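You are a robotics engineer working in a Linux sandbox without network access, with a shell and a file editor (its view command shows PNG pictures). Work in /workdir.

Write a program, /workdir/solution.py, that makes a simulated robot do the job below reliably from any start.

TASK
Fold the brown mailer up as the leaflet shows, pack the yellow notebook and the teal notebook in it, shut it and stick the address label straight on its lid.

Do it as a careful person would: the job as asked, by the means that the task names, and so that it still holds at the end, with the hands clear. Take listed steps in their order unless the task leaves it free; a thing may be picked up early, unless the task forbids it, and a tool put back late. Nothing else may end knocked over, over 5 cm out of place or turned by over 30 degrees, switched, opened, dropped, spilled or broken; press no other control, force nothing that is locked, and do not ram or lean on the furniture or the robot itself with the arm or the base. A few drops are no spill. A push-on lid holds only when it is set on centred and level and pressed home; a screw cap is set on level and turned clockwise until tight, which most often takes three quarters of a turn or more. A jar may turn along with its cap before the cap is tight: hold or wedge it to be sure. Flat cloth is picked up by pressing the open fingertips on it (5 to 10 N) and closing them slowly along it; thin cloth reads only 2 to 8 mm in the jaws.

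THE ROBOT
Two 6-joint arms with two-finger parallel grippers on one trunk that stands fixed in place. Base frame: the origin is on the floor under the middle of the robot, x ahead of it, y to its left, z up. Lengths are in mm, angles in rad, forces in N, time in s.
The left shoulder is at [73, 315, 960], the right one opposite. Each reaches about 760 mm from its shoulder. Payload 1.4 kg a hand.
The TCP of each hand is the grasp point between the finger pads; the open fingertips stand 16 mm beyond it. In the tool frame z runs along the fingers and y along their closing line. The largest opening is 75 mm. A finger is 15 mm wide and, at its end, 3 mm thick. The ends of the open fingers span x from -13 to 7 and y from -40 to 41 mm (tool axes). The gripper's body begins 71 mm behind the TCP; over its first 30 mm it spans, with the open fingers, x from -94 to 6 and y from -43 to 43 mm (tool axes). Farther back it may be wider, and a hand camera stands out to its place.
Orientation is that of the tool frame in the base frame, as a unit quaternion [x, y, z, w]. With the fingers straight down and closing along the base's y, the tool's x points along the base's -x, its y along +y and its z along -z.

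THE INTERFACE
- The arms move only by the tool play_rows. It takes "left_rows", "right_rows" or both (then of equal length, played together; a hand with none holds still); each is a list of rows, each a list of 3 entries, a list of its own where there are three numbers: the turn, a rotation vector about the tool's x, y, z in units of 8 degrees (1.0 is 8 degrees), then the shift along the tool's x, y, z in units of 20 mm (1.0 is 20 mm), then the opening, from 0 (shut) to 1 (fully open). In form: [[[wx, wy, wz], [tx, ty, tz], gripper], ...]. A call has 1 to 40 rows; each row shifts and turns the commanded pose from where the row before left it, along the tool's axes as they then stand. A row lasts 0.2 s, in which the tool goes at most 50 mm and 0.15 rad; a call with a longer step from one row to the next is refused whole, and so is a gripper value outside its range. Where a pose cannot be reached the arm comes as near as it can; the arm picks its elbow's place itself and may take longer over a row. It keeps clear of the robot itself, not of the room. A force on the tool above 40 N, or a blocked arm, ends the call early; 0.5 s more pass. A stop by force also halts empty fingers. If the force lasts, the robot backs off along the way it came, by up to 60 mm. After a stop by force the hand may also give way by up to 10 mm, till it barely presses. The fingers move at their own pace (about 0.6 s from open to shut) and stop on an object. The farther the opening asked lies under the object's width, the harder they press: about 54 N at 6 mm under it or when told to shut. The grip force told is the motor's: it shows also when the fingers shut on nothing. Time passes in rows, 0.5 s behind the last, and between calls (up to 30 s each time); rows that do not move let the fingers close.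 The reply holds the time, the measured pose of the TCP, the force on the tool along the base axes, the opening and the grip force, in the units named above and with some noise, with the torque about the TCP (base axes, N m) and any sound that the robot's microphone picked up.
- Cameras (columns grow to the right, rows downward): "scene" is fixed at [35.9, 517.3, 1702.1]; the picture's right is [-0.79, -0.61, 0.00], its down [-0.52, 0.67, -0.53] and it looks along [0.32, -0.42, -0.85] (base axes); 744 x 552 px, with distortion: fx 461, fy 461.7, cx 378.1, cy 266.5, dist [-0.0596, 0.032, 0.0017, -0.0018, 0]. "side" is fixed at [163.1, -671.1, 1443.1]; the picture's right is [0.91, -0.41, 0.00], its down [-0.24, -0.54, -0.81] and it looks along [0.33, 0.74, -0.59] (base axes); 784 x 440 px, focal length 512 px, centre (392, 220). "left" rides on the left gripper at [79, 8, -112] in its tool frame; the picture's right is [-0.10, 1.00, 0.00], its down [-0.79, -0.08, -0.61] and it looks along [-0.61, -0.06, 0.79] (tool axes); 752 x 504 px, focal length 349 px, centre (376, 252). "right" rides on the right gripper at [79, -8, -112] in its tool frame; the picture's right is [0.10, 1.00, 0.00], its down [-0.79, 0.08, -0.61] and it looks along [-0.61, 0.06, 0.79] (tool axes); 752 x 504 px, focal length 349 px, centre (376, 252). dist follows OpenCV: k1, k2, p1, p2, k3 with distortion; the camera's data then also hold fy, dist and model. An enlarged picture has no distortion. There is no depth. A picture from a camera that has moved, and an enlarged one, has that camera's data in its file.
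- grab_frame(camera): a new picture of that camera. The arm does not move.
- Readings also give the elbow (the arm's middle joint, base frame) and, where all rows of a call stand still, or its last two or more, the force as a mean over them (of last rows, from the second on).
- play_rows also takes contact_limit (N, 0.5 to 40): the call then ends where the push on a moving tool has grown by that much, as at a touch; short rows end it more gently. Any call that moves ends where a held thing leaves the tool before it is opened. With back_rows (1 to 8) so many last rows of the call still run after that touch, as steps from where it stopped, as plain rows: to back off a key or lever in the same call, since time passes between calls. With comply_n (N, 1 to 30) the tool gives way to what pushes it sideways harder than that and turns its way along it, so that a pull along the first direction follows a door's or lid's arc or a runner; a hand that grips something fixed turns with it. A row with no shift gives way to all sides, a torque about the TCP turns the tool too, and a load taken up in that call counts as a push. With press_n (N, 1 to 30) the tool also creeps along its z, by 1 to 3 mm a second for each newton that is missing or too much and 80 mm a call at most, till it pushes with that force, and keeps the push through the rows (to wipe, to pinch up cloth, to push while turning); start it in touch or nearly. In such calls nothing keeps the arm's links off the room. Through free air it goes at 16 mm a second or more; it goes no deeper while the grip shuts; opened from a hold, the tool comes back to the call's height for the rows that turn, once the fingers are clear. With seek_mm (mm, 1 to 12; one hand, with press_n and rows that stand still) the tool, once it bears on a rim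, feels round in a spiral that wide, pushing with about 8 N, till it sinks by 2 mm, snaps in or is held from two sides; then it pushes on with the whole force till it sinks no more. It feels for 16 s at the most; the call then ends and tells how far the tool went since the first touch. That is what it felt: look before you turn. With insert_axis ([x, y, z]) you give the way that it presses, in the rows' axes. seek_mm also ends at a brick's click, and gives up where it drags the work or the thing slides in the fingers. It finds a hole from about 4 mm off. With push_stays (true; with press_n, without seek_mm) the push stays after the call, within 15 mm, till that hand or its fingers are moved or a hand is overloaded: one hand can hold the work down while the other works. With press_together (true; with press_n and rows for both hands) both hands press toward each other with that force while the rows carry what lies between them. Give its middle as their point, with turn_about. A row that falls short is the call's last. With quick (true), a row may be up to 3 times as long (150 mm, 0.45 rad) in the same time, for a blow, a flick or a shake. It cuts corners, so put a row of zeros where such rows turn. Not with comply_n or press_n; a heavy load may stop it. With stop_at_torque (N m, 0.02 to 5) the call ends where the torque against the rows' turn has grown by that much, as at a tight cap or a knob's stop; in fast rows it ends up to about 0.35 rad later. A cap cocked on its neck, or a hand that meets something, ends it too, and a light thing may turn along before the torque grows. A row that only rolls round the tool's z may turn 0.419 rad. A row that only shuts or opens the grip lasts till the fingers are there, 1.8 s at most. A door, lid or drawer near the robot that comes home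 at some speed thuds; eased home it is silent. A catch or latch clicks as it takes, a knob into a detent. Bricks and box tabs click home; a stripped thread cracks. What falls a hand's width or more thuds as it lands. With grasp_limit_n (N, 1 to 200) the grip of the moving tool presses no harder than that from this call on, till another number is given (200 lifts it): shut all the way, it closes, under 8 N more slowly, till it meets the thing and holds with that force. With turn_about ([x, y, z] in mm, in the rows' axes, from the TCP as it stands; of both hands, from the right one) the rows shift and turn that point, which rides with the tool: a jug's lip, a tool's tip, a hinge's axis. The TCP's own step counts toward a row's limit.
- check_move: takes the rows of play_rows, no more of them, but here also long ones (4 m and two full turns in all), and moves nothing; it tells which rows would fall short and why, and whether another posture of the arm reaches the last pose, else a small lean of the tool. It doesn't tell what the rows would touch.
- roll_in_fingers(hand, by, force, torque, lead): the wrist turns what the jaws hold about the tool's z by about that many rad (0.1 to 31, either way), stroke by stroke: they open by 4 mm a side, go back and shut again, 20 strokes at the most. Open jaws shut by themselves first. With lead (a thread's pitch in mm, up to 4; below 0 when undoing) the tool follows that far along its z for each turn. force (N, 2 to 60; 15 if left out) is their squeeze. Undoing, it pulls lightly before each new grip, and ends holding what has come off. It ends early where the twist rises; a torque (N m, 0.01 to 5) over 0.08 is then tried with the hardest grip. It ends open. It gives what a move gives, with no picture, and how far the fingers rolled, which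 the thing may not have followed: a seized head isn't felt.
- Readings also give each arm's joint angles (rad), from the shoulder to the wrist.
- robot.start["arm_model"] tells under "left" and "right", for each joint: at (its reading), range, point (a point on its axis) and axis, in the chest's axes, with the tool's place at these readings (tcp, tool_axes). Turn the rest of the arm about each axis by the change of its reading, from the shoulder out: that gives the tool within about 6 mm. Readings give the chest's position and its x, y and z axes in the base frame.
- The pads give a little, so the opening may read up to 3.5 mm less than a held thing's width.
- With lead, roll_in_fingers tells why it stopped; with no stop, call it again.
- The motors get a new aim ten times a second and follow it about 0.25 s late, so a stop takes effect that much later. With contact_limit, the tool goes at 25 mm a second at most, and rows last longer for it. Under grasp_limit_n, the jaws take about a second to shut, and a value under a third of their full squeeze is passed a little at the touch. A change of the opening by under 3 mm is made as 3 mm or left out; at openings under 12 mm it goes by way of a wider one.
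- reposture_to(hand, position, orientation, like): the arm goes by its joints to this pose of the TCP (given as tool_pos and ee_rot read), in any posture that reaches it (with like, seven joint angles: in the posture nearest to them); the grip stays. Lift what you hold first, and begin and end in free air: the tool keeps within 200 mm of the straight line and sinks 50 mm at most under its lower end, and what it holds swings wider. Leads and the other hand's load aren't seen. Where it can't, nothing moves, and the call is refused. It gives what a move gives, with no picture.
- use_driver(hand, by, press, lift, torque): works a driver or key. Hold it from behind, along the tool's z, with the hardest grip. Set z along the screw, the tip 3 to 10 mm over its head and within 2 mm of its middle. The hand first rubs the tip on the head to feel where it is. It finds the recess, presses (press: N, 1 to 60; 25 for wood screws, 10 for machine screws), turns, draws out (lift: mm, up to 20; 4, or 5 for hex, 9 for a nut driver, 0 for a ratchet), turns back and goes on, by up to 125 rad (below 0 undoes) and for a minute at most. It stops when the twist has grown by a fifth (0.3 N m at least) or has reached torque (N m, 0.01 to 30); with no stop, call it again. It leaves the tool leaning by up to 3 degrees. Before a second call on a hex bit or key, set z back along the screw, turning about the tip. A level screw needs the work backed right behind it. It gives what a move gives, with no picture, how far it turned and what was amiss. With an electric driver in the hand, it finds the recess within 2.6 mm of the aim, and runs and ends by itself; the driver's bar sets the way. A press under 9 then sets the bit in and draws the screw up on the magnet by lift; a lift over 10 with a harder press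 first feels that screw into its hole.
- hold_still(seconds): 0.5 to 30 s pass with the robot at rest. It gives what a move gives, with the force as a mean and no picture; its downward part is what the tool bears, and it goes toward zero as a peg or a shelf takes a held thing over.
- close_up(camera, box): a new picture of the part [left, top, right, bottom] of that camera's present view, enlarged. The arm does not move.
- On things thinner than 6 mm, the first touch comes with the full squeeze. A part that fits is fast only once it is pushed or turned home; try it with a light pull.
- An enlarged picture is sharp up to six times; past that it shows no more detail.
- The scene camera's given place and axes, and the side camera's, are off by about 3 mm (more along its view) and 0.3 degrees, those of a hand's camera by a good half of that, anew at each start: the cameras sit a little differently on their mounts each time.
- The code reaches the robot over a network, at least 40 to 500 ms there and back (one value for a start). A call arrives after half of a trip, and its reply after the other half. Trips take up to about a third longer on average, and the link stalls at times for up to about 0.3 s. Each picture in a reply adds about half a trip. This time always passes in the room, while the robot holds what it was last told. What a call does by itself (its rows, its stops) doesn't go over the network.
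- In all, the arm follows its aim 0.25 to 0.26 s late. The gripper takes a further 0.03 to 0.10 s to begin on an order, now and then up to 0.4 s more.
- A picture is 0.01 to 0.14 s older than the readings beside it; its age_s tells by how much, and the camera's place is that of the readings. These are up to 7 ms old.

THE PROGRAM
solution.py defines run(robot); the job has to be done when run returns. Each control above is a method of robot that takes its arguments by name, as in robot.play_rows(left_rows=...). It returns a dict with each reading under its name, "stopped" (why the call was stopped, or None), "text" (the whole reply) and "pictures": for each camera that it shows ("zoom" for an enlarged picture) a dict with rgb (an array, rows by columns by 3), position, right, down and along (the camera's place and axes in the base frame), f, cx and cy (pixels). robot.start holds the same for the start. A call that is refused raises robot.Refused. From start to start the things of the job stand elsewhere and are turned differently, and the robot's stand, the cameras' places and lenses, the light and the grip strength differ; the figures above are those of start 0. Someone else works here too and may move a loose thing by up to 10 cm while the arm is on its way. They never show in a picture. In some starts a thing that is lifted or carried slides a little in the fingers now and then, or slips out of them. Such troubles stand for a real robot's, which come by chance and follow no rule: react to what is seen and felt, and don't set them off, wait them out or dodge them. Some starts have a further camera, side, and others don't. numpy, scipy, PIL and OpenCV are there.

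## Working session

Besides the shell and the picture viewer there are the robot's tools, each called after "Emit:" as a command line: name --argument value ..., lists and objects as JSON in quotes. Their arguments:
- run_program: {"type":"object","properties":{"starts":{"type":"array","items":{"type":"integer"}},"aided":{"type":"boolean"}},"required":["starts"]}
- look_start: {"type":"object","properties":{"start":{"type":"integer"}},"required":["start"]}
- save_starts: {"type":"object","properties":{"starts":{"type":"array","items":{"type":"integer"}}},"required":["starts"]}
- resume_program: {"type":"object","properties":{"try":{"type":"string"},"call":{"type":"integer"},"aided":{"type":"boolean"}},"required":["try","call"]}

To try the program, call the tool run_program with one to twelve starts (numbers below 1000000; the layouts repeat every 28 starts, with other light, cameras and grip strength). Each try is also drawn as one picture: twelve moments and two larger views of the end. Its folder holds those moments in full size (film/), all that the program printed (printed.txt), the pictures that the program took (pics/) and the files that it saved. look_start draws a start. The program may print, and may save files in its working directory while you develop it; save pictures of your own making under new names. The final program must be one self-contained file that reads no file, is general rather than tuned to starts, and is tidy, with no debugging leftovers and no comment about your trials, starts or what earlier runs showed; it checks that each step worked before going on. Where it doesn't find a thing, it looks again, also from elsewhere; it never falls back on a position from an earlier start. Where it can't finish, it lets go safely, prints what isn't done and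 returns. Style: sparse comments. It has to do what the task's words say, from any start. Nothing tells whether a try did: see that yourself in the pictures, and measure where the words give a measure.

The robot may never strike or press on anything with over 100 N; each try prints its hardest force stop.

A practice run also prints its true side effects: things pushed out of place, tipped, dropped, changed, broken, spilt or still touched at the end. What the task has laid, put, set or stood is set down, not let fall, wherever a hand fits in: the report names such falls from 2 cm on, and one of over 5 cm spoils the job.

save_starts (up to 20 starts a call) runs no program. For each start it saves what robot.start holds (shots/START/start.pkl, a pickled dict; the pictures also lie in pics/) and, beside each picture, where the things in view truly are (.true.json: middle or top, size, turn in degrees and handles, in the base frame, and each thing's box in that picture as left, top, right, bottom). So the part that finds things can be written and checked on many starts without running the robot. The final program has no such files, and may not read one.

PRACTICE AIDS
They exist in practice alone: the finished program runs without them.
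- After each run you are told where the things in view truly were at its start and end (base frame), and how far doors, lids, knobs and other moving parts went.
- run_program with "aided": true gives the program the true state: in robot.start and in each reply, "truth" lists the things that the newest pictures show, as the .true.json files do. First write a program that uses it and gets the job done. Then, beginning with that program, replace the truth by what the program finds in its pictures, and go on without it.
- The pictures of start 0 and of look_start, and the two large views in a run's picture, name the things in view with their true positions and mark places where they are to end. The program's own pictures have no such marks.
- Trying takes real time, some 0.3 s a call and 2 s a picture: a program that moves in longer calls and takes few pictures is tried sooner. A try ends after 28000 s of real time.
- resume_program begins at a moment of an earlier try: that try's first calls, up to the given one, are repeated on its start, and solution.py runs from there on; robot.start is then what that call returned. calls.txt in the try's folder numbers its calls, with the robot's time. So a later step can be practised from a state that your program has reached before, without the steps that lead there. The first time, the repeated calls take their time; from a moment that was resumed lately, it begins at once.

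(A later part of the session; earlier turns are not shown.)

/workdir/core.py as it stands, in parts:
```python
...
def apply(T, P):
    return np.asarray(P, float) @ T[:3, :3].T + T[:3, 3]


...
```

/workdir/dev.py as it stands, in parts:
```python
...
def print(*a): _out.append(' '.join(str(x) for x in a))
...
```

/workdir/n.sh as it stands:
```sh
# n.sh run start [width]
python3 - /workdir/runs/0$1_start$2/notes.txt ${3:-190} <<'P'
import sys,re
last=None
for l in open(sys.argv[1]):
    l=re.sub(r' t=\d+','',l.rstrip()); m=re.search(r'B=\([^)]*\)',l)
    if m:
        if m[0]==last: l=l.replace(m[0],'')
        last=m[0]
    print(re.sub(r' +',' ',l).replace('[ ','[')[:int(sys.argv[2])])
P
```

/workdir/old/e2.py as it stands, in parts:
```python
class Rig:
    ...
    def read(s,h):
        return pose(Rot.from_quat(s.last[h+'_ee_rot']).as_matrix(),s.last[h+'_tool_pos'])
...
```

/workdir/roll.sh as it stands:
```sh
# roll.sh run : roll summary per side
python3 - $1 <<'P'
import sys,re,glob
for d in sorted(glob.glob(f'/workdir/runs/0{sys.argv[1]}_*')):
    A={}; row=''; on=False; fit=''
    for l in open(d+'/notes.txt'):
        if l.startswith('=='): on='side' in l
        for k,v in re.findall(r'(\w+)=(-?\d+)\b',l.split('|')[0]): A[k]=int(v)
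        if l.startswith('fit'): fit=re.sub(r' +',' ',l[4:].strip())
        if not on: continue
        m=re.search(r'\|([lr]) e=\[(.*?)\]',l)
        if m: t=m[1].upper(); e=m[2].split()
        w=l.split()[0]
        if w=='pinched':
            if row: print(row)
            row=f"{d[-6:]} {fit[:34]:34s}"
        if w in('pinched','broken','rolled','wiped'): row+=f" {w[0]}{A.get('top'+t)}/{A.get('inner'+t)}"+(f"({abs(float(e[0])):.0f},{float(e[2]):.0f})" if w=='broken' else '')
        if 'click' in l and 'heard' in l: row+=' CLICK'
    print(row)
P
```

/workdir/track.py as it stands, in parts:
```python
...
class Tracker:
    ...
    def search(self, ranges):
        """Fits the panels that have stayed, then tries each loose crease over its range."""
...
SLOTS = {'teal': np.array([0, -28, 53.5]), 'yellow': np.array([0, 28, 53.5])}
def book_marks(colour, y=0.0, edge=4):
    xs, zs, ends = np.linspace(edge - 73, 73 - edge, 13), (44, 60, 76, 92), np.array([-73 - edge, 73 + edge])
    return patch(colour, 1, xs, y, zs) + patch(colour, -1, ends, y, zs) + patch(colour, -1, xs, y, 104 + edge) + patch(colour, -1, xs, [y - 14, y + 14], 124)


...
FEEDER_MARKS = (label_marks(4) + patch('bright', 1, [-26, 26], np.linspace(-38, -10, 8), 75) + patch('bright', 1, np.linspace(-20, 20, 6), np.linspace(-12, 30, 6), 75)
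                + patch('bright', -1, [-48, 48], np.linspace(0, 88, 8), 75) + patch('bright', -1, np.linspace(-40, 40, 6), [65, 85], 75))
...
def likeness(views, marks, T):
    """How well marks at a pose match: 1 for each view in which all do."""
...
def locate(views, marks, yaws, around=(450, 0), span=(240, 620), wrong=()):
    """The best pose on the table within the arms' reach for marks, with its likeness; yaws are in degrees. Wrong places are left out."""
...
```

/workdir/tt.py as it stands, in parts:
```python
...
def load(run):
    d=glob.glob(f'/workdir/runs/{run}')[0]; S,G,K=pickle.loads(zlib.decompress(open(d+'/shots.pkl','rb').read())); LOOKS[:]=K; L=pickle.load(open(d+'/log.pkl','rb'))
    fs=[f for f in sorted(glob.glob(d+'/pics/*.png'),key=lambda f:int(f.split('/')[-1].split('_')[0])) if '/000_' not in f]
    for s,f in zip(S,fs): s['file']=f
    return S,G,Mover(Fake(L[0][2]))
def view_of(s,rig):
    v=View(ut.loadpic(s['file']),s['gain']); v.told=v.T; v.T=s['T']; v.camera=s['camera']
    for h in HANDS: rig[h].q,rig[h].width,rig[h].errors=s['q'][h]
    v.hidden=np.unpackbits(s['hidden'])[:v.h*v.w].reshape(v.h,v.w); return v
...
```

```bash
cd /workdir && bash roll.sh 76; for d in runs/076_*; do echo $d; grep -E "^found label( |#)|not in sight|^== find" $d/notes.txt | head -16 | cut -c1-190; done 2>/dev/null | head -150
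```

```text
124443 right [35. 14. 32.] 20.0           p14/28 b41/30(25,3) b56/30(12,-3) r69/28 w98/52 CLICK
124443 left [23.1 20.6 31.8] 14.3         p14/28 b42/31(18,-0) b50/31(12,-1) r71/29 w99/53 CLICK
140340 right [22.3 17. 31.7] 20.0         p12/32 b48/30(20,-4) b54/30(12,-5) r72/29 w98/52 CLICK
140340 left [29.7 14.6 31.3] 18.3         p12/32 b40/35(20,0) b48/35(14,-2) r68/33 w99/53 CLICK
t21758 right [21.8 10.1 31.5] 20.0        p12/31 b41/31(17,-1) b48/31(11,-1) r71/30 w98/55 CLICK
t21758 left [35.5 11.5 33.6] 17.6         p13/33 b44/32(18,-2) b54/32(13,-4) r72/30 w98/54 CLICK
276533 right [29.7 14.2 31.6] 20.0        p13/30 b45/28(12,-3) b55/28(10,-3) r76/27 w98/54 CLICK
276533 left [26. 17.6 30.5] 18.5          p10/32 b45/32(8,-2) b50/34(10,-2) r72/32 w98/56 CLICK
t28054 right [40.3 7.4 30.4] 20.0         p10/31 b66/27(27,-12) b82/27(10,-13) r84/24 w98/57 CLICK
t28054 left [25.8 20.1 30. ] 14.4         p11/31 b48/28(18,-2) b62/28(11,-5) r76/26 w99/51 CLICK
339402 right [21.4 15.2 32.3] 20.0        p11/35 b39/35(11,-2) b46/38(10,-2) r68/36 w98/56 CLICK
339402 left [30.4 14.6 31.3] 18.4         p9/34 b34/36(10,1) b43/38(8,0) r70/36 w99/54 CLICK
420006 right [35.6 8.9 33. ] 20.0         p14/30 b38/34(19,0) b48/34(13,-2) r67/34 w98/55 CLICK
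420006 left [25.8 18. 32.1] 16.9          p14/28 b45/30(18,-0) b55/30(12,-2) r72/29 w99/54 CLICK
565664 right [24.2 14.4 30.6] 20.0        p14/28 b43/33(22,-2) b53/33(15,-3) r69/33 w98/52 CLICK
565664 left [26.6 17.6 30.9] 18.8         p12/31 b41/35(16,-1) b49/35(10,-3) r71/33 w99/54 CLICK
t65663 right [24.6 14.6 30.9] 20.0        p12/30 b40/31(13,-2) b50/33(10,-3) r71/32 w98/54 CLICK
t65663 left [25.8 17.7 30.3] 18.6         p12/31 b36/33(19,2) b44/34(13,-1) r66/34 w99/49 CLICK
707071 right [23.2 15.5 30.9] 20.0        p12/31 b44/32(18,-0) b51/32(12,-2) r70/30 w98/53 CLICK
707071 left [26. 17.7 32.7] 18.0          p12/32 b39/33(15,-1) b48/33(11,-3) r70/33 w99/54 CLICK
848493 right [22.9 17.5 31.1] 20.0        p14/29 b41/36(23,-0) b52/36(15,-4) r66/36 w99/54 CLICK
848493 left [23.9 23. 30.5] 9.3           p12/32 b28/50(24,3) b28/65(15,-1) r32/74 w27/125 w46/109 w48/107 w49/108 w48/106
rt8995 right [32.3 12. 31. ] 20.0         p14/26 b63/24(25,-9) b73/23(10,-8) r80/23 w98/54 CLICK
rt8995 left [21.4 20.7 32.2] 18.1         p13/31 b39/32(14,-0) b47/32(10,-0) r70/32 w98/52 CLICK
runs/076_start124443
== find the things 0 #0 t=0 real=0 cpu=1
found label #59 [544.1 106.3 761.5] 69.4 [0.32] err [107.8 337.1   0. ] 177.5
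found label #61 [535.5 111.9 761.5] 74.0 [0.27, 0.36] err [ 99.2 342.7   0. ] -178.0
found label #63 [693.   55.6 761.5] -7.1 [0.0, 0.34, 0.26] err [256.6 286.4   0. ] 100.9
found label #64 [693.1  56.5 761.5] -8.3 [0.0, 0.34, 0.26, 0.26] err [256.7 287.4   0. ] 99.7
found label #66 [541.4  67.8 761.5] 129.2 [0.26, 0.27, 0.24, 0.24, 0.15] err [105.  298.6   0. ] -122.8
found label #69 [541.   65.8 761.5] 128.0 [0.26, 0.26, 0.24, 0.24, 0.15, 0.17] err [104.7 296.7   0. ] -124.0
found label #72 [587.8  92.3 761.5] -48.0 [0.29, 0.27, 0.18, 0.17, 0.23, 0.04, 0.16] err [151.5 323.2   0. ] 60.0
found label #74 [592.1 103.1 761.5] -56.0 [0.22, 0.28, 0.17, 0.17, 0.27, 0.05, 0.21, 0.22] err [155.8 333.9   0. ] 52.0
found label #76 [658.3  59.3 761.5] -21.1 [-0.01, 0.31, 0.06, 0.07, 0.29, -0.03, 0.23, 0.21, 0.07] err [222.  290.2   0. ] 86.9
found label #77 [637.9  68.8 761.5] -31.4 [0.06, 0.19, 0.12, 0.12, 0.29, -0.07, 0.23, 0.23, 0.08, 0.08] err [201.6 299.7   0. ] 76.6
Trying again to find the things: the label is not in sight.
== find the things 1 #80 t=174 real=191 cpu=27
found label #95 [ 437.7 -229.8  761.5] -108.0 [0.82] err [1.3 1.1 0. ] 0.0
found label #97 [ 437.7 -229.8  761.5] -106.9 [0.82, 0.77] err [1.3 1.1 0. ] 1.2
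found label #509 [ 436.7 -229.5  761.5] -110.3 [0.81] err [0.3 1.3 0. ] -2.3
runs/076_start140340
== find the things 0 #0 t=0 real=0 cpu=0
found label #57 [ 310.2 -335.2  761.5] -108.0 [0.82] err [-0.3  2.   0. ] 1.0
found label #59 [ 309.3 -337.9  761.5] -105.7 [0.81, 0.82] err [-1.1 -0.7  0. ] 3.3
found label #483 [ 309.4 -334.7  761.5] -109.4 [0.82] err [-1.1  2.4  0. ] -0.4
found label #486 [ 309.4 -334.8  761.5] -109.4 [0.82, 0.88] err [-1.1  2.4  0. ] -0.4
found label near #488 [ 308.5 -335.   761.8] -109.6 [0.48] err [-1.9  2.1  0.3] -0.5
found label held #495 [405.8 -76.6 859.2] -91.7 [0.98] err [ 1.2  1.6 -0.8] -0.7
found label stuck #524 [391. -78. 811.] -90.6 [0.98, 2.25, -4.0, 0.43] err [-0.6  0.2  2. ] -0.5
runs/076_start21758
== find the things 0 #0 t=0 real=0 cpu=0
found label #61 [ 570.9 -194.   761.5] 91.4 [0.43] err [162.2 266.3   0. ] 175.2
found label #63 [ 571.3 -197.2  761.5] 92.6 [0.42, 0.31] err [162.6 263.    0. ] 176.3
found label #66 [598.4  41.7 761.5] 94.3 [0.27, 0.0, 0.07] err [189.8 501.9   0. ] 178.1
found label #68 [609.8  42.1 761.5] 74.3 [0.23, 0.0, 0.12, 0.18] err [201.1 502.3   0. ] 158.1
found label #70 [ 690.6 -200.5  761.5] -76.2 [0.45, 0.3, -0.13, -0.01, 0.0] err [282.  259.8   0. ] 7.5
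found label #73 [ 690.6 -200.5  761.5] -76.2 [0.45, 0.3, -0.13, -0.01, 0.0, -0.0] err [282.  259.8   0. ] 7.5
found label #75 [ 608.  -228.2  761.5] -170.8 [0.33, 0.31, 0.0, 0.0, 0.0, 0.02, 0.28] err [199.3 232.    0. ] -87.0
found label #77 [ 607.8 -228.3  761.5] -170.8 [0.33, 0.31, 0.0, 0.0, 0.0, 0.02, 0.28, 0.16] err [199.1 232.    0. ] -87.0
found label #78 [ 605.9 -185.8  761.5] 5.1 [0.27, 0.2, 0.0, 0.0, 0.0, 0.19, 0.23, 0.26, 0.26] err [197.2 274.5   0. ] 88.9
found label #80 [ 600.7 -188.1  761.5] 66.0 [0.3, 0.22, 0.0, 0.0, 0.0, 0.16, 0.25, 0.35, 0.35, 0.28] err [192.  272.2   0. ] 149.8
Trying again to find the things: the label is not in sight.
== find the things 1 #85 t=196 real=206 cpu=27
found label #101 [ 407.8 -458.2  761.5] -84.0 [0.81] err [-0.9  2.   0. ] -0.2
found label #103 [ 410.  -460.   761.5] -84.0 [0.81, 0.79] err [1.3 0.3 0. ] -0.2
found label #538 [ 409.8 -458.   761.5] -82.9 [0.78] err [1.1 2.2 0. ] 0.9
runs/076_start276533
== find the things 0 #0 t=0 real=1 cpu=0
found label #57 [ 493.4 -322.1  761.5] -72.0 [0.86] err [1.7 1.8 0. ] 2.9
found label #59 [ 492.2 -321.5  761.5] -74.3 [0.86, 0.78] err [0.5 2.5 0. ] 0.6
found label #467 [ 493.5 -322.1  761.5] -73.1 [0.87] err [1.7 1.8 0. ] 1.7
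found label #469 [ 492.4 -321.3  761.5] -75.4 [0.88, 0.86] err [0.6 2.6 0. ] -0.6
found label near #471 [ 494.3 -324.6  762.5] -74.9 [0.46] err [ 2.6 -0.7  1. ] 0.0
found label held #478 [407.  -45.2 859.2] -91.4 [0.84] err [ 3.9  1.9 -3.8] -0.5
found label stuck #507 [390.  -48.6 811. ] -91.8 [0.98, 3.0, -5.13, -1.15] err [1.8 0.6 2. ] -0.9
runs/076_start28054
== find the things 0 #0 t=0 real=0 cpu=0
found label #60 [ 383.3 -319.9  761.5] -61.1 [0.85] err [2.2 3.5 0. ] -0.2
found label #62 [ 383.3 -322.1  761.5] -60.0 [0.85, 0.8] err [2.2 1.3 0. ] 0.9
found label #519 [ 384.5 -320.3  761.5] -62.3 [0.82] err [3.4 3.2 0. ] -1.4
found label #521 [ 382.8 -321.3  761.5] -64.6 [0.82, 0.85] err [1.7 2.1 0. ] -3.7
found label near #523 [ 384.  -322.1  761.4] -61.3 [0.61] err [ 3.   1.3 -0.1] -0.4
found label held #530 [424.5 -17.8 859. ] -90.0 [0.51] err [ 7.   0.6 -7. ] -0.1
found label stuck #557 [392.7 -16.5 811. ] -91.5 [0.98, 1.04, -11.41, -1.15] err [1.2 1.  2. ] -0.6
runs/076_start339402
== find the things 0 #0 t=0 real=0 cpu=0
found label #61 [ 596.  -299.6  761.5] -76.9 [0.76] err [2.8 2.1 0. ] -0.9
found label #63 [ 596.4 -301.5  761.5] -76.9 [0.76, 0.83] err [3.2 0.2 0. ] -0.9
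found label #466 [ 595.9 -299.5  761.5] -79.1 [0.81] err [2.7 2.2 0. ] -3.2
found label #468 [ 595.7 -298.6  761.5] -76.9 [0.81, 0.77] err [2.5 3.1 0. ] -0.9
found label near #470 [ 597.4 -300.5  763.5] -76.0 [0.51] err [4.2 1.2 2. ] -0.0
found label held #477 [417.3   8.3 860.1] -88.2 [0.89] err [ 2.1 -0.9 -1.9] -0.2
found label stuck #503 [403.2   7.8 811. ] -88.1 [0.99, 0.87, -4.38, 0.43] err [0.  0.5 2. ] 0.9
runs/076_start420006
== find the things 0 #0 t=0 real=0 cpu=1
found label #60 [669.9 235.9 761.5] -164.3 [0.1] err [204.1 546.8   0. ] -70.3
found label #62 [662.7 235.7 761.5] -164.3 [0.09, 0.13] err [196.9 546.6   0. ] -70.3
found label #64 [696.3  50.2 761.5] 171.7 [0.3, 0.14, 0.44] err [230.4 361.1   0. ] -94.3
found label #66 [694.4  51.6 761.5] 174.0 [0.31, 0.15, 0.42, 0.28] err [228.6 362.5   0. ] -92.0
found label #68 [631.2 213.3 761.5] -135.7 [0.15, 0.19, 0.12, 0.04, 0.35] err [165.4 524.2   0. ] -41.7
found label #71 [ 466.3 -309.   761.5] -93.7 [0.0, 0.0, 0.01, 0.0, 0.0, 0.77] err [0.4 1.9 0. ] 0.3
found label #74 [621.1 200.6 761.5] -136.9 [0.1, 0.27, 0.14, 0.09, 0.44, 0.0, 0.09] err [155.2 511.5   0. ] -42.8
found label #76 [622.5 203.4 761.5] -139.1 [0.11, 0.23, 0.13, 0.08, 0.43, 0.0, 0.11, 0.27] err [156.7 514.3   0. ] -45.1
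found label #78 [610.2 259.7 761.5] 15.7 [0.09, 0.33, 0.15, 0.01, 0.29, 0.0, 0.06, 0.2, 0.18] err [144.4 570.6   0. ] 109.7
found label #79 [611.9 230.7 761.5] 177.4 [0.2, 0.2, 0.14, 0.1, 0.23, 0.0, 0.17, 0.3, 0.3, 0.3] err [146.1 541.6   0. ] -88.6
Trying again to find the things: the label is not in sight.
== find the things 1 #83 t=176 real=196 cpu=27
found label #98 [ 466.9 -309.1  761.5] -96.0 [0.85] err [1.1 1.8 0. ] -2.0
found label #100 [ 468.1 -310.1  761.5] -93.7 [0.85, 0.88] err [2.3 0.8 0. ] 0.3
found label #517 [ 468.  -309.1  761.5] -91.4 [0.86] err [2.1 1.8 0. ] 2.6
runs/076_start565664
== find the things 0 #0 t=0 real=0 cpu=0
found label #58 [ 529.5 -226.3  761.5] -100.9 [0.78] err [-2. -0.  0.] 0.0
found label #60 [ 531.7 -225.6  761.5] -102.0 [0.78, 0.82] err [0.2 0.6 0. ] -1.1
found label #480 [ 532.  -224.3  761.5] -99.7 [0.81] err [0.5 1.9 0. ] 1.2
found label #482 [ 532.  -224.4  761.5] -99.7 [0.81, 0.84] err [0.5 1.8 0. ] 1.2
found label near #485 [ 532.7 -226.5  761.9] -102.0 [0.4] err [ 1.2 -0.2  0.4] -1.1
found label held #492 [419.3 -15.8 861.7] -89.4 [0.83] err [ 1.3 -0.3 -1.3] -0.5
found label stuck #521 [405.1 -12.1 811. ] -89.5 [0.99, 0.37, -0.12, 0.0] err [ 0.1 -0.6  2. ] 0.4
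runs/076_start65663
== find the things 0 #0 t=0 real=0 cpu=1
found label #62 [ 673.  -208.5  761.5] -32.3 [0.28] err [271.7 284.9   0. ] 21.8
found label #64 [ 675.2 -208.7  761.5] -32.3 [0.28, 0.21] err [273.9 284.6   0. ] 21.8
found label #66 [ 526.7 -330.8  761.5] 138.0 [0.21, 0.34, 0.34] err [125.4 162.6   0. ] -167.9
found label #68 [ 533.8 -341.5  761.5] 127.4 [0.12, 0.39, 0.32, 0.18] err [132.5 151.9   0. ] -178.4
found label #70 [ 643.6 -238.6  761.5] 84.0 [0.21, 0.15, 0.14, 0.14, 0.28] err [242.3 254.8   0. ] 138.1
found label #72 [ 644.4 -233.8  761.5] 96.9 [0.21, 0.14, 0.04, 0.14, 0.31, 0.03] err [243.1 259.6   0. ] 151.0
found label #75 [586.2 -38.4 761.5] 68.0 [0.0, 0.0, 0.0, 0.0, 0.29, 0.0, 0.23] err [185.  454.9   0. ] 122.1
found label #77 [586.5 -46.  761.5] 71.1 [0.0, -0.0, 0.0, 0.0, 0.28, 0.0, 0.21, 0.16] err [185.2 447.4   0. ] 125.3
found label #80 [ 700.  -158.3  761.5] -50.0 [0.08, 0.08, 0.0, -0.0, 0.33, 0.0, 0.06, 0.0, 0.39] err [298.7 335.1   0. ] 4.2
found label #83 [ 647.6 -169.6  761.5] -19.1 [0.49, 0.23, -0.02, 0.06, 0.2, 0.0, 0.01, -0.01, 0.18, 0.28] err [246.3 323.8   0. ] 35.0
Trying again to find the things: the label is not in sight.
== find the things 1 #86 t=213 real=207 cpu=26
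found label #101 [ 402.  -492.   761.5] -56.3 [0.82] err [0.7 1.4 0. ] -2.2
found label #103 [ 401.8 -493.4  761.5] -51.7 [0.82, 0.76] err [ 0.5 -0.1  0. ] 2.4
found label #578 [ 402.  -492.   761.5] -58.9 [0.84] err [0.7 1.4 0. ] -4.7
runs/076_start707071
== find the things 0 #0 t=0 real=0 cpu=1
found label #60 [ 572.  -345.   761.5] -90.0 [0.82] err [2.5 1.6 0. ] 0.9
found label #62 [ 572.  -347.   761.5] -90.0 [0.82, 0.85] err [ 2.5 -0.3  0. ] 0.9
found label #490 [ 571.  -344.   761.5] -91.1 [0.81] err [1.5 2.6 0. ] -0.2
found label #492 [ 571.  -346.9  761.5] -86.6 [0.8, 0.78] err [ 1.5 -0.3  0. ] 4.4
found label near #494 [ 569.  -346.5  761.5] -90.3 [0.52] err [-0.5  0.1  0. ] 0.7
found label held #501 [422.3 -14.6 854. ] -91.6 [0.65] err [ 5.2  0.2 -4. ] 0.3
found label stuck #531 [399.4 -12.5 811. ] -91.7 [0.95, -0.38, -7.75, -0.43] err [ 2.3 -1.7  2. ] 0.2
runs/076_start848493
== find the things 0 #0 t=0 real=0 cpu=1
found label #59 [577.4 139.2 761.5] 134.3 [0.34] err [166.7 424.1   0. ] -151.5
found label #61 [578.7 139.2 761.5] 128.6 [0.34, 0.09] err [168.  424.1   0. ] -157.2
found label #63 [595.4 111.  761.5] 145.8 [0.19, -0.0, 0.34] err [184.7 395.9   0. ] -140.0
found label #65 [604.1 121.4 761.5] 134.6 [0.29, 0.06, 0.37, 0.02] err [193.4 406.3   0. ] -151.2
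found label #67 [386.2 218.8 761.5] 132.5 [0.31, 0.21, 0.36, 0.0, -0.02] err [-24.5 503.7   0. ] -153.2
found label #70 [ 412.4 -281.2  761.5] -72.3 [0.03, -0.0, 0.0, 0.0, 0.35, 0.62] err [1.7 3.7 0. ] 2.0
found label #72 [ 412.3 -281.3  761.5] -73.4 [0.03, -0.0, 0.0, 0.0, 0.35, 0.62, 0.77] err [1.6 3.6 0. ] 0.8
runs/076_start8995
== find the things 0 #0 t=0 real=0 cpu=0
found label #58 [538.7 341.  761.5] 79.1 [0.29] err [182.  641.5   0. ] 165.9
found label #60 [536.2 337.3 761.5] 80.3 [0.26, 0.32] err [179.5 637.8   0. ] 167.1
found label #62 [315.    8.  761.5] 90.0 [0.27, 0.0, 0.11] err [-41.8 308.5   0. ] 176.8
found label #64 [315.9   8.  761.5] 91.1 [0.28, 0.0, 0.1, 0.49] err [-40.9 308.5   0. ] 177.9
found label #66 [341.2 -32.9 761.5] 87.7 [0.32, 0.0, 0.08, 0.26, 0.13] err [-15.6 267.5   0. ] 174.5
found label #69 [333.2 -28.  761.5] 90.0 [0.32, 0.0, 0.07, 0.37, 0.12, 0.06] err [-23.6 272.5   0. ] 176.8
found label #72 [603.2  17.5 761.5] 36.0 [0.0, 0.0, 0.0, 0.0, 0.04, 0.21, 0.17] err [246.4 318.    0. ] 122.8
found label #73 [603.1  17.6 761.5] 36.0 [0.0, 0.0, 0.0, 0.0, 0.04, 0.21, 0.17, 0.17] err [246.3 318.1   0. ] 122.8
found label #76 [ 665.7 -133.2  761.5] -38.3 [0.0, 0.0, 0.15, 0.0, 0.27, 0.06, 0.47, 0.47, 0.11] err [308.9 167.3   0. ] 48.5
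found label #78 [ 670.4 -136.7  761.5] -34.9 [0.0, 0.0, 0.2, 0.0, 0.27, 0.08, 0.47, 0.47, 0.06, 0.09] err [313.6 163.8   0. ] 51.9
Trying again to find the things: the label is not in sight.
== find the things 1 #82 t=188 real=198 cpu=25
found label #97 [ 359.  -300.   761.5] -88.9 [0.84] err [2.2 0.4 0. ] -2.1
found label #99 [ 358.  -301.1  761.5] -83.1 [0.83, 0.79] err [ 1.3 -0.6  0. ] 3.7
found label #523 [ 358.  -300.   761.5] -84.5 [0.8] err [1.2 0.5 0. ] 2.2
```

```bash
cd /workdir && bash n.sh 76 848493 200 2>/dev/null | sed -n '150,172p'; cat tt.py; cat lg.py; cat roll.sh
```

```text
sweep 60 lag -3 rho 89/90 R 2.8 #305 B=(399.8,-12.9,-90.3) outerL=35 innerL=46 topL=17
sweep 83 lag -7 rho 80/74 R 2.2 #306 fearL=88 outerL=73 innerL=36 topL=13 bearL=88
sweep 90 lag -2 rho 72/68 R 1.1 #307 outerL=81 innerL=31 topL=11
broken #308 fearL=90 outerL=90 innerL=50 topL=28 bearL=90 |l e=[24.2 0.4 3.2] F=[0.8 -1.6 -2.4] w=52
broken #309 B=(399.8,-12.7,-90.2) outerL=89 innerL=65 |l e=[15.2 2.1 -1.4] F=[-1.5 -1.3 -2.8] w=52
rolled #310 outerL=90 innerL=74 topL=32 |l e=[3.7 2.1 -0. ] F=[0.3 -0.1 -2.1] w=52
wiped #311 outerL=89 innerL=125 topL=27 |l e=[-0.1 -0.1 -1.1] F=[-0.1 -0.3 -0.6] w=28
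tilt 0 0 25 #313 B=(399.3,-12.6,-90.0) outerL=91 innerL=128 topL=46 |l e=[0.9 -0.2 -4.3] F=[-0.5 -1.4 3.4] w=12
tilt 0 -3 25 #314 B=(399.3,-12.3,-90.0) front=89 innerL=122 topL=57 |l e=[-0.3 -0.3 -4.1] F=[-0.7 -1.7 7.9] w=9
tilt 6 0 25 #315 B=(399.3,-11.8,-90.1) innerL=120 topL=59 |l e=[0.5 -0.9 -3.1] F=[-1.2 -0.8 5.4] w=9
tilt 12 5 25 #316 |l e=[0.4 -1. -3.9] F=[-0.7 -0.6 1.1] w=13
tilt 12 12 25 #317 |l e=[0.6 -1.8 -4.2] F=[-0.6 -0.5 -7. ] w=13
tilt 17 3 25 #318 B=(399.6,-12.0,-90.1 z762 t1) topL=60 |l e=[1.4 -1.6 -1.8] F=[-0.7 -0.1 3.2] w=16
tilt 20 10 25 #319 B=(399.6,-12.0,-90.1) |l e=[1.3 -2.4 -3.3] F=[0. 0.1 -5. ] w=18
tilt 20 10 200 #320 |l e=[1.2 -2.5 -3.2] F=[0. 0.2 -5.1] w=18
tilt 26 12 200 #321 B=(399.5,-12.3,-90.0) |l e=[2.4 -2.2 -2.4] F=[0.5 -0.8 -2.8] w=20
Trying again to fold a side wall: the tabs have not clicked.
look q=0.92 n=509 risc unsure err: x+1.6 #333 B=(399.6,-12.6,-90.0) fearL=86 outerL=52 innerL=73 topL=33 bearL=87
look q=0.91 n=763 riscle err: x+1.3 innerL-17.6 #335 B=(399.7,-12.8,-90.2)
== fold a side wall 1 #335 real=1181 cpu=84
settle [401.1 -12.2 -90.1] 1 -> None -19 1
fit right [-52. -16. 60. 30.6 285.4] 11.0
resync right 25 [-6.8 -4.2 -3.2]
"""helpers: views + truth from a run's shots"""
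import sys; _a=sys.argv; sys.argv=_a[:1]
from off import *
sys.argv=_a
import ut
def load(run):
    d=glob.glob(f'/workdir/runs/{run}')[0]; S,G,K=pickle.loads(zlib.decompress(open(d+'/shots.pkl','rb').read())); LOOKS[:]=K; L=pickle.load(open(d+'/log.pkl','rb'))
    fs=[f for f in sorted(glob.glob(d+'/pics/*.png'),key=lambda f:int(f.split('/')[-1].split('_')[0])) if '/000_' not in f]
    for s,f in zip(S,fs): s['file']=f
    return S,G,Mover(Fake(L[0][2]))
def view_of(s,rig):
    v=View(ut.loadpic(s['file']),s['gain']); v.told=v.T; v.T=s['T']; v.camera=s['camera']
    for h in HANDS: rig[h].q,rig[h].width,rig[h].errors=s['q'][h]
    v.hidden=np.unpackbits(s['hidden'])[:v.h*v.w].reshape(v.h,v.w); return v
def state_of(s,G):
    B,A=true_state(s['truth'],s['fresh']); B=G@B
    return np.r_[B[:2,3],np.degrees(yaw_of(B)),[A.get(n,0) for n in NAMES[1:]]]
def overlay(t,state=None,W=600):
    ims=[]
    for k,v,poses,E in t.edges(t.state if state is None else state):
        im=np.clip(255*(v.rgb/255)**.8,0,255).astype(np.uint8); im[v.hidden>0]//=2; m,sh=contrasts(v,E,2.5); uv=E.uv
        f=W/max(v.w,v.h/.74); im=cv2.resize(im,None,fx=f,fy=f,interpolation=cv2.INTER_AREA)
        for p,a,b in zip(uv,m,sh): cv2.circle(im,np.int32((p+.5)*f*16-8),18,(0,200,0) if b>.13 and abs(a)<1.5 else (255,0,0),-1,shift=4)
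        o=np.zeros((int(W*.74)+1,W+1,3),np.uint8); o[:im.shape[0],:im.shape[1]]=im; ims.append(o)
    return ims
KEYS=['x','y','yaw']+NAMES[1:]
def diff(a,b,lim=1.5): return ' '.join(f'{k}{d:+.1f}' for k,d in zip(KEYS,a-b) if abs(d)>lim or k in KEYS[:3])

def relook(S,rig,k):
    job=Bench.__new__(Bench); job.B,job.angles,job.locked=k['B'],dict(k['angles']),k['locked']
    views=[view_of(S[i],rig) for i in k['shots']]
    return job.track(views,k['sigma'][0],{n:(a,b) for n,(a,_,b) in k['loose'].items()})

def setg(**k):
    import off; off.__dict__.update(k)
"""lg.py run_dir a b [hands]: per call tip position in the blank frame (frame frozen at call a)"""
import sys,glob,pickle,re,base64,numpy as np
sys.argv,args=sys.argv[:1],sys.argv[1:]
from off import *
d='runs/'+args[0]; L=pickle.load(open(d+'/log.pkl','rb'))
ck=sorted(glob.glob(d+'/ck_*.pkl'),key=lambda f:int(f[:-4].split('_')[-1]))[-1]
job=thaw(open(ck,'rb').read(),None)[0]
st=re.search(r"STATE='(.*)'",open(d+'/solution.py').read())[1]
n0=thaw(base64.b64decode(st),None)[1] if st else 0
tipy=float(args[3]) if len(args)>3 else 0
T={}; old={}; B0=None
for i,(name,k,r) in enumerate(L):
    for t in r.get('truth',[]): T[t['name']]=t
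    if 'left_joint angles' in r:
        for a in job.rig.arms.values(): a.update(r)
    if int(args[1])<=i+n0<=int(args[2]) and name in('play_rows','hold_still'):
        B,A=true_state(T,{t['name'] for t in r.get('truth',[])}); B=job.G@B; B0=B if B0 is None else B0; m=T['brown mailer']
        s=f"{i+n0} t={r['t']:.1f} "
        for h in HANDS:
            if h+'_rows' in k:
                a=job.rig[h]; P=inv(B0)@a.true(); s+=f"{h[0]}{len(k[h+'_rows'])} {apply(P,TIP+tipy*a.width/2*Y).round(1)} "+(f"z{P[:3,2].round(2)} x{P[:3,0].round(2)}" if not tipy else '')+f" F{(np.array(r[h+'_wrist_force'])@B0[:3,:3]).round()} w{a.width:.0f} "
        print(s,'| M',np.round(apply(inv(B0)@job.G,m['centre'])),f"yaw{m['yaw']:.0f} t{m['tilt']}",' '.join(f'{k}={v:.0f}' for k,v in A.items() if abs(v-old.get(k,v))>.9),r.get('stopped') or ''); old=A
# roll.sh run : roll summary per side
python3 - $1 <<'P'
import sys,re,glob
for d in sorted(glob.glob(f'/workdir/runs/0{sys.argv[1]}_*')):
    A={}; row=''; on=False; fit=''
    for l in open(d+'/notes.txt'):
        if l.startswith('=='): on='side' in l
        for k,v in re.findall(r'(\w+)=(-?\d+)\b',l.split('|')[0]): A[k]=int(v)
        if l.startswith('fit'): fit=re.sub(r' +',' ',l[4:].strip())
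        if not on: continue
        m=re.search(r'\|([lr]) e=\[(.*?)\]',l)
        if m: t=m[1].upper(); e=m[2].split()
        w=l.split()[0]
        if w=='pinched':
            if row: print(row)
            row=f"{d[-6:]} {fit[:34]:34s}"
        if w in('pinched','broken','rolled','wiped'): row+=f" {w[0]}{A.get('top'+t)}/{A.get('inner'+t)}"+(f"({abs(float(e[0])):.0f},{float(e[2]):.0f})" if w=='broken' else '')
        if 'click' in l and 'heard' in l: row+=' CLICK'
    print(row)
P
```

```bash
cd /workdir && for d in runs/076_*; do echo $d; grep -E "^sweep (6|7|8|9)[0-9] .*rho [789][0-9]/|^broken" $d/notes.txt | grep -E "outer|broken" | cut -c1-150 | awk '/^sweep 90|^broken/{print}' ; done 2>/dev/null | sed -E 's/B=\([^)]*\)//; s/(fear|bear)[RL]=[0-9]+ ?//g' | cut -c1-130
```

```text
runs/076_start124443
sweep 90 lag -4 rho 76/68 R 0.8 #272  outerR=80 topR=16 innerR=20
broken #273  outerR=91 topR=41 innerR=30 |r e=[-24.7  -2.2   2.7] F=[-0.6 -0.8 -3.3] w=52
broken #274  outerR=88 topR=56 |r e=[-11.6  -2.4  -3.3] F=[ 1.1 -0.4 -3.8] w=52
sweep 90 lag -3 rho 71/68 R 1.1 #336  outerL=80 topL=15 innerL=22
broken #337  outerL=90 topL=42 innerL=31 |l e=[17.8 -2.4 -0.2] F=[ 2.1 -0.8 -3.9] w=52
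broken #338  topL=50 |l e=[11.9  0.1 -1.2] F=[-0.8 -0.3 -4.7] w=52
runs/076_start140340
sweep 90 lag -2 rho 72/68 R 0.9 #236  topR=8 innerR=22 outerR=82
broken #237  topR=48 innerR=30 outerR=90 |r e=[-19.9  -5.5  -4.4] F=[-1.1 -2.5 -1.7] w=52
broken #238  topR=54 |r e=[-11.8  -4.5  -4.7] F=[ 1.1 -0.8 -4.5] w=52
sweep 90 lag -4 rho 72/68 R 0.7 #310  outerL=81 topL=13 innerL=25
broken #311  outerL=91 topL=40 innerL=35 |l e=[19.7 -1.6  0.3] F=[ 1.3 -1.9 -2.2] w=52
broken #312  topL=48 |l e=[13.5 -0.9 -2.3] F=[-1.3 -1.1 -3.4] w=52
runs/076_start21758
sweep 90 lag -2 rho 72/68 R 0.8 #292  outerR=80 topR=12 innerR=22
broken #293  outerR=90 topR=41 innerR=31 |r e=[-17.   -0.9  -0.9] F=[-2.1 -1.2 -3.7] w=52
broken #294  topR=48 |r e=[-11.2  -1.   -1.4] F=[ 1.1 -0.6 -4.4] w=52
sweep 90 lag -4 rho 72/68 R 0.8 #367  outerL=81 topL=11 innerL=23
broken #368  outerL=90 topL=44 innerL=32 |l e=[18.1 -2.6 -2.2] F=[ 1.2 -1.7 -1.9] w=52
broken #369  topL=54 |l e=[13.3 -1.7 -4.1] F=[-1.6 -1.6 -2.6] w=52
runs/076_start276533
sweep 90 lag -3 rho 73/68 R 1.1 #227  outerR=82 topR=11 innerR=20 
broken #228  outerR=91 topR=45 innerR=28 |r e=[-11.9  -1.7  -2.9] F=[-2.6 -1.3 -4.3] w=51
broken #229  topR=55 |r e=[-10.   -1.1  -3.1] F=[ 1.1 -1.  -4. ] w=52
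sweep 90 lag -2 rho 71/68 R 0.9 #294  innerL=25 topL=12 outerL=82
broken #295  innerL=32 topL=45 outerL=91 |l e=[ 8.2 -1.  -2.1] F=[ 3.1 -1.4 -3.4] w=51
broken #296  innerL=34 topL=50 |l e=[ 9.6 -0.6 -2.1] F=[-1.5 -1.6 -2.7] w=52
runs/076_start28054
sweep 90 lag -4 rho 72/68 R 1.3 #260  outerR=84 topR=8 innerR=20 
broken #261  outerR=91 topR=66 innerR=27 |r e=[-26.8 -10.7 -12. ] F=[-1.1 -1.8 -3.2] w=52
broken #262  outerR=81 topR=82 |r e=[-10.5  -9.  -13.3] F=[ 0.8 -0.7 -4.2] w=52
sweep 90 lag -3 rho 75/68 R 1.0 #334  innerL=20 topL=10 outerL=82
broken #335  innerL=28 topL=48 outerL=90 |l e=[18.4 -6.3 -1.8] F=[ 2.4 -1.  -4.1] w=52
broken #336  topL=62 |l e=[11.1 -4.2 -5.2] F=[-1.  -0.3 -5.2] w=52
runs/076_start339402
sweep 90 lag -4 rho 72/68 R 1.1 #237  innerR=28 topR=12 outerR=80 
broken #238  innerR=35 topR=39 outerR=91 |r e=[-10.6  -1.7  -1.6] F=[-2.5 -1.5 -3.4] w=52
broken #239  innerR=38 topR=46 |r e=[-10.5  -0.6  -2. ] F=[ 1.2 -1.1 -3.5] w=52
sweep 90 lag -3 rho 72/68 R 1.1 #294  outerL=81 innerL=27 topL=11
broken #295  outerL=91 innerL=36 topL=34 |l e=[10.5 -2.1  0.8] F=[ 3.3 -0.2 -5.5] w=52
broken #296  innerL=38 topL=43 |l e=[ 8.5 -0.2  0.1] F=[-0.5 -0.6 -5. ] w=52
runs/076_start420006
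sweep 90 lag -3 rho 71/68 R 0.9 #285  outerR=81 topR=14 innerR=23 
broken #286  outerR=91 topR=38 innerR=34 |r e=[-19.1  -2.6   0.5] F=[-1.7 -0.3 -4.5] w=52
broken #287  topR=48 |r e=[-13.2  -1.4  -2.5] F=[ 1.4 -0.6 -3.8] w=52
sweep 90 lag -2 rho 72/68 R 1.2 #342  innerL=21 topL=18 outerL=80 
broken #343  innerL=30 topL=45 outerL=90 |l e=[18.3 -3.  -0.2] F=[ 1.4 -0.8 -3.7] w=52
broken #344  topL=55 |l e=[11.6  0.9 -1.5] F=[-1.7 -1.3 -3. ] w=52
runs/076_start565664
sweep 90 lag -2 rho 72/68 R 0.7 #239  innerR=24 topR=16 outerR=79 
broken #240  innerR=33 topR=43 outerR=91 |r e=[-22.3  -2.2  -1.9] F=[-0.9 -1.7 -2. ] w=52
broken #241  topR=53 outerR=89 |r e=[-14.6  -0.8  -3.4] F=[ 1.4 -0.9 -3.6] w=52
sweep 90 lag -3 rho 70/68 R 0.9 #307  innerL=25 topL=13 outerL=81
broken #308  innerL=35 topL=41 outerL=90 |l e=[16.1 -2.5 -1.1] F=[ 2.4 -0.5 -4.1] w=52
broken #309  topL=49 |l e=[10.4 -1.5 -3.1] F=[-1.3 -1.3 -2.8] w=52
runs/076_start65663
sweep 90 lag -4 rho 71/68 R 0.8 #310  outerR=81 topR=13 innerR=24 
broken #311  outerR=91 topR=40 innerR=31 |r e=[-12.8  -2.2  -1.8] F=[-2.6 -1.8 -3.2] w=51
broken #312  topR=50 innerR=33 |r e=[-9.5 -1.4 -2.7] F=[ 0.8 -1.  -4. ] w=52
sweep 90 lag -4 rho 75/68 R 0.7 #377  outerL=80 innerL=24 topL=13
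broken #378  outerL=90 innerL=33 topL=36 |l e=[19.2 -0.8  1.7] F=[ 2.3 -0.5 -4.5] w=52
broken #379  innerL=34 topL=44 |l e=[13.4 -0.5 -0.9] F=[-1.3 -0.7 -4. ] w=52
runs/076_start707071
sweep 90 lag -4 rho 73/68 R 0.9 #240  outerR=80 topR=13 innerR=24
broken #241  outerR=90 topR=44 innerR=32 |r e=[-17.5  -1.7  -0.4] F=[-2.3 -0.7 -4. ] w=52
broken #242  topR=51 |r e=[-11.8  -0.3  -2.5] F=[ 1.5 -1.6 -2.4] w=52
sweep 90 lag -3 rho 71/68 R 1.3 #314  topL=13 outerL=80 innerL=25 
broken #315  topL=39 outerL=91 innerL=33 |l e=[15.1 -1.8 -1.2] F=[ 1.7 -2.  -2.2] w=52
broken #316  topL=48 |l e=[10.9  0.3 -2.6] F=[-1.9 -2.5 -1.5] w=52
runs/076_start848493
sweep 90 lag -3 rho 73/68 R 0.9 #242  innerR=25 topR=14 outerR=80
broken #243  innerR=36 topR=41 outerR=90 |r e=[-23.2  -1.7  -0. ] F=[-0.7 -1.4 -2.1] w=52
broken #244  topR=52 outerR=89 |r e=[-14.8   0.7  -3.7] F=[ 1.7 -1.2 -2.5] w=52
sweep 90 lag -2 rho 72/68 R 1.1 #307  outerL=81 innerL=31 topL=11
broken #308  outerL=90 innerL=50 topL=28 |l e=[24.2  0.4  3.2] F=[ 0.8 -1.6 -2.4] w=52
broken #309  outerL=89 innerL=65 |l e=[15.2  2.1 -1.4] F=[-1.5 -1.3 -2.8] w=52
runs/076_start8995
sweep 90 lag -3 rho 75/68 R 1.3 #290  outerR=80 topR=14 innerR=19
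broken #291  outerR=91 topR=63 innerR=24 |r e=[-25.2 -12.8  -8.6] F=[-1.  -1.1 -3.3] w=52
broken #292  outerR=84 topR=73 innerR=23 |r e=[ -9.7 -11.4  -8.2] F=[ 0.5  1.  -6.8] w=52
sweep 90 lag -2 rho 72/68 R 1.0 #355  innerL=23 topL=13 outerL=80
broken #356  innerL=32 topL=39 outerL=91 |l e=[13.6 -0.3 -0.4] F=[ 2.5 -0.8 -4.1] w=51
broken #357  topL=47 |l e=[ 9.7  1.3 -0.5] F=[-0.8 -0.5 -4.5] w=52
```

```bash
cd /workdir && mkdir -p old/ctx19 && cp core.py model.py vis.py arm.py solid.py plan.py track.py sight.py bench.py fold.py job.py dev.py old/ctx19/ && cat > /tmp/lab.py <<'E'
import sys; sys.path.insert(0,'/workdir')
from tt import *
import re
for d in sorted(glob.glob('/workdir/runs/076_*')):
    S,G,rig=load(d.split('/')[-1])
    notes=open(d+'/notes.txt').read()
    n=int(re.search(r'found notebook holder #(\d+)',notes)[1])
    sh=[s for s in S if s['n']<n]
    k=len({s['camera'] for s in sh})
    vs=[view_of(s,rig) for s in sh[-k:]]
    tr=[s['truth'] for s in S if 'address label' in s['truth']][0]['address label']
    sc,T=locate(vs,FEEDER_MARKS,np.arange(0,360,6))
    marks=[m for c in SLOTS for m in book_marks(c,SLOTS[c][1])]
    sh2,H=locate(vs,marks,np.arange(0,360,6))
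    tb=[s['truth'] for s in S if 'teal notebook' in s['truth']][0]['teal notebook']
    print(d[-6:],[v.camera for v in vs],round(sc,2),(T[:3,3]-apply(G,tr['centre']))[:2],[round(likeness([v],FEEDER_MARKS,T),2) for v in vs],'| holder',round(sh2,2),(apply(H,SLOTS['teal'])-apply(G,tb['centre']))[:2])
E
timeout 280 python /tmp/lab.py; ls runs/076_start848493/ck_*
```

```text
124443 ['scene', 'side', 'left', 'right'] 2.06 [2.3 0.7] [np.float32(0.69), np.float32(0.61), np.float32(0.0), np.float32(0.76)] | holder 1.76 [-0.5  0.8]
140340 ['scene', 'side', 'left', 'right'] 2.42 [-0.8  0.2] [np.float32(0.8), np.float32(0.8), np.float32(0.0), np.float32(0.82)] | holder 1.46 [-2.2 -0.2]
t21758 ['scene', 'side', 'left', 'right'] 2.23 [1.2 1.2] [np.float32(0.74), np.float32(0.71), np.float32(0.0), np.float32(0.78)] | holder 1.95 [-3.  -3.2]
276533 ['scene', 'side', 'left', 'right'] 1.94 [0.2 0.3] [np.float32(0.79), np.float32(0.79), np.float32(0.0), np.float32(0.35)] | holder 1.07 [-2. -1.]
t28054 ['scene', 'side', 'left', 'right'] 2.51 [ 0.9 -0.5] [np.float32(0.8), np.float32(0.84), np.float32(0.0), np.float32(0.87)] | holder 2.03 [-0.3 -1.4]
339402 ['scene', 'side', 'left', 'right'] 1.46 [3.6 2.3] [np.float32(0.73), np.float32(0.65), np.float32(0.02), np.float32(0.06)] | holder 2.53 [0.7 1.3]
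420006 ['scene', 'side', 'left', 'right'] 1.66 [1.4 0.8] [np.float32(0.76), np.float32(0.41), np.float32(0.0), np.float32(0.49)] | holder 1.95 [0.7 1.1]
565664 ['scene', 'side', 'left', 'right'] 2.18 [2.5 2.2] [np.float32(0.73), np.float32(0.71), np.float32(0.02), np.float32(0.72)] | holder 1.64 [-0.6  0.9]
t65663 ['scene', 'side', 'left', 'right'] 2.26 [2.1 1.1] [np.float32(0.77), np.float32(0.67), np.float32(0.0), np.float32(0.82)] | holder 1.93 [ 0.4 -0.6]
707071 ['scene', 'side', 'left', 'right'] 1.84 [2.5 1.6] [np.float32(0.77), np.float32(0.76), np.float32(0.31), np.float32(0.0)] | holder 0.52 [ 72.  -13.3]
848493 ['scene', 'side', 'left', 'right'] 1.41 [3.3 0.9] [np.float32(0.62), np.float32(0.0), np.float32(0.0), np.float32(0.79)] | holder 2.66 [-1.   1.4]
rt8995 ['scene', 'side', 'left', 'right'] 1.66 [2.2 0.5] [np.float32(0.76), np.float32(0.1), np.float32(0.0), np.float32(0.8)] | holder 2.33 [ 0.1 -0.6]
runs/076_start848493/ck_0_77.pkl
runs/076_start848493/ck_1_108.pkl
runs/076_start848493/ck_2_163.pkl
runs/076_start848493/ck_3_191.pkl
runs/076_start848493/ck_4_212.pkl
runs/076_start848493/ck_5_264.pkl
runs/076_start848493/ck_6_285.pkl
```

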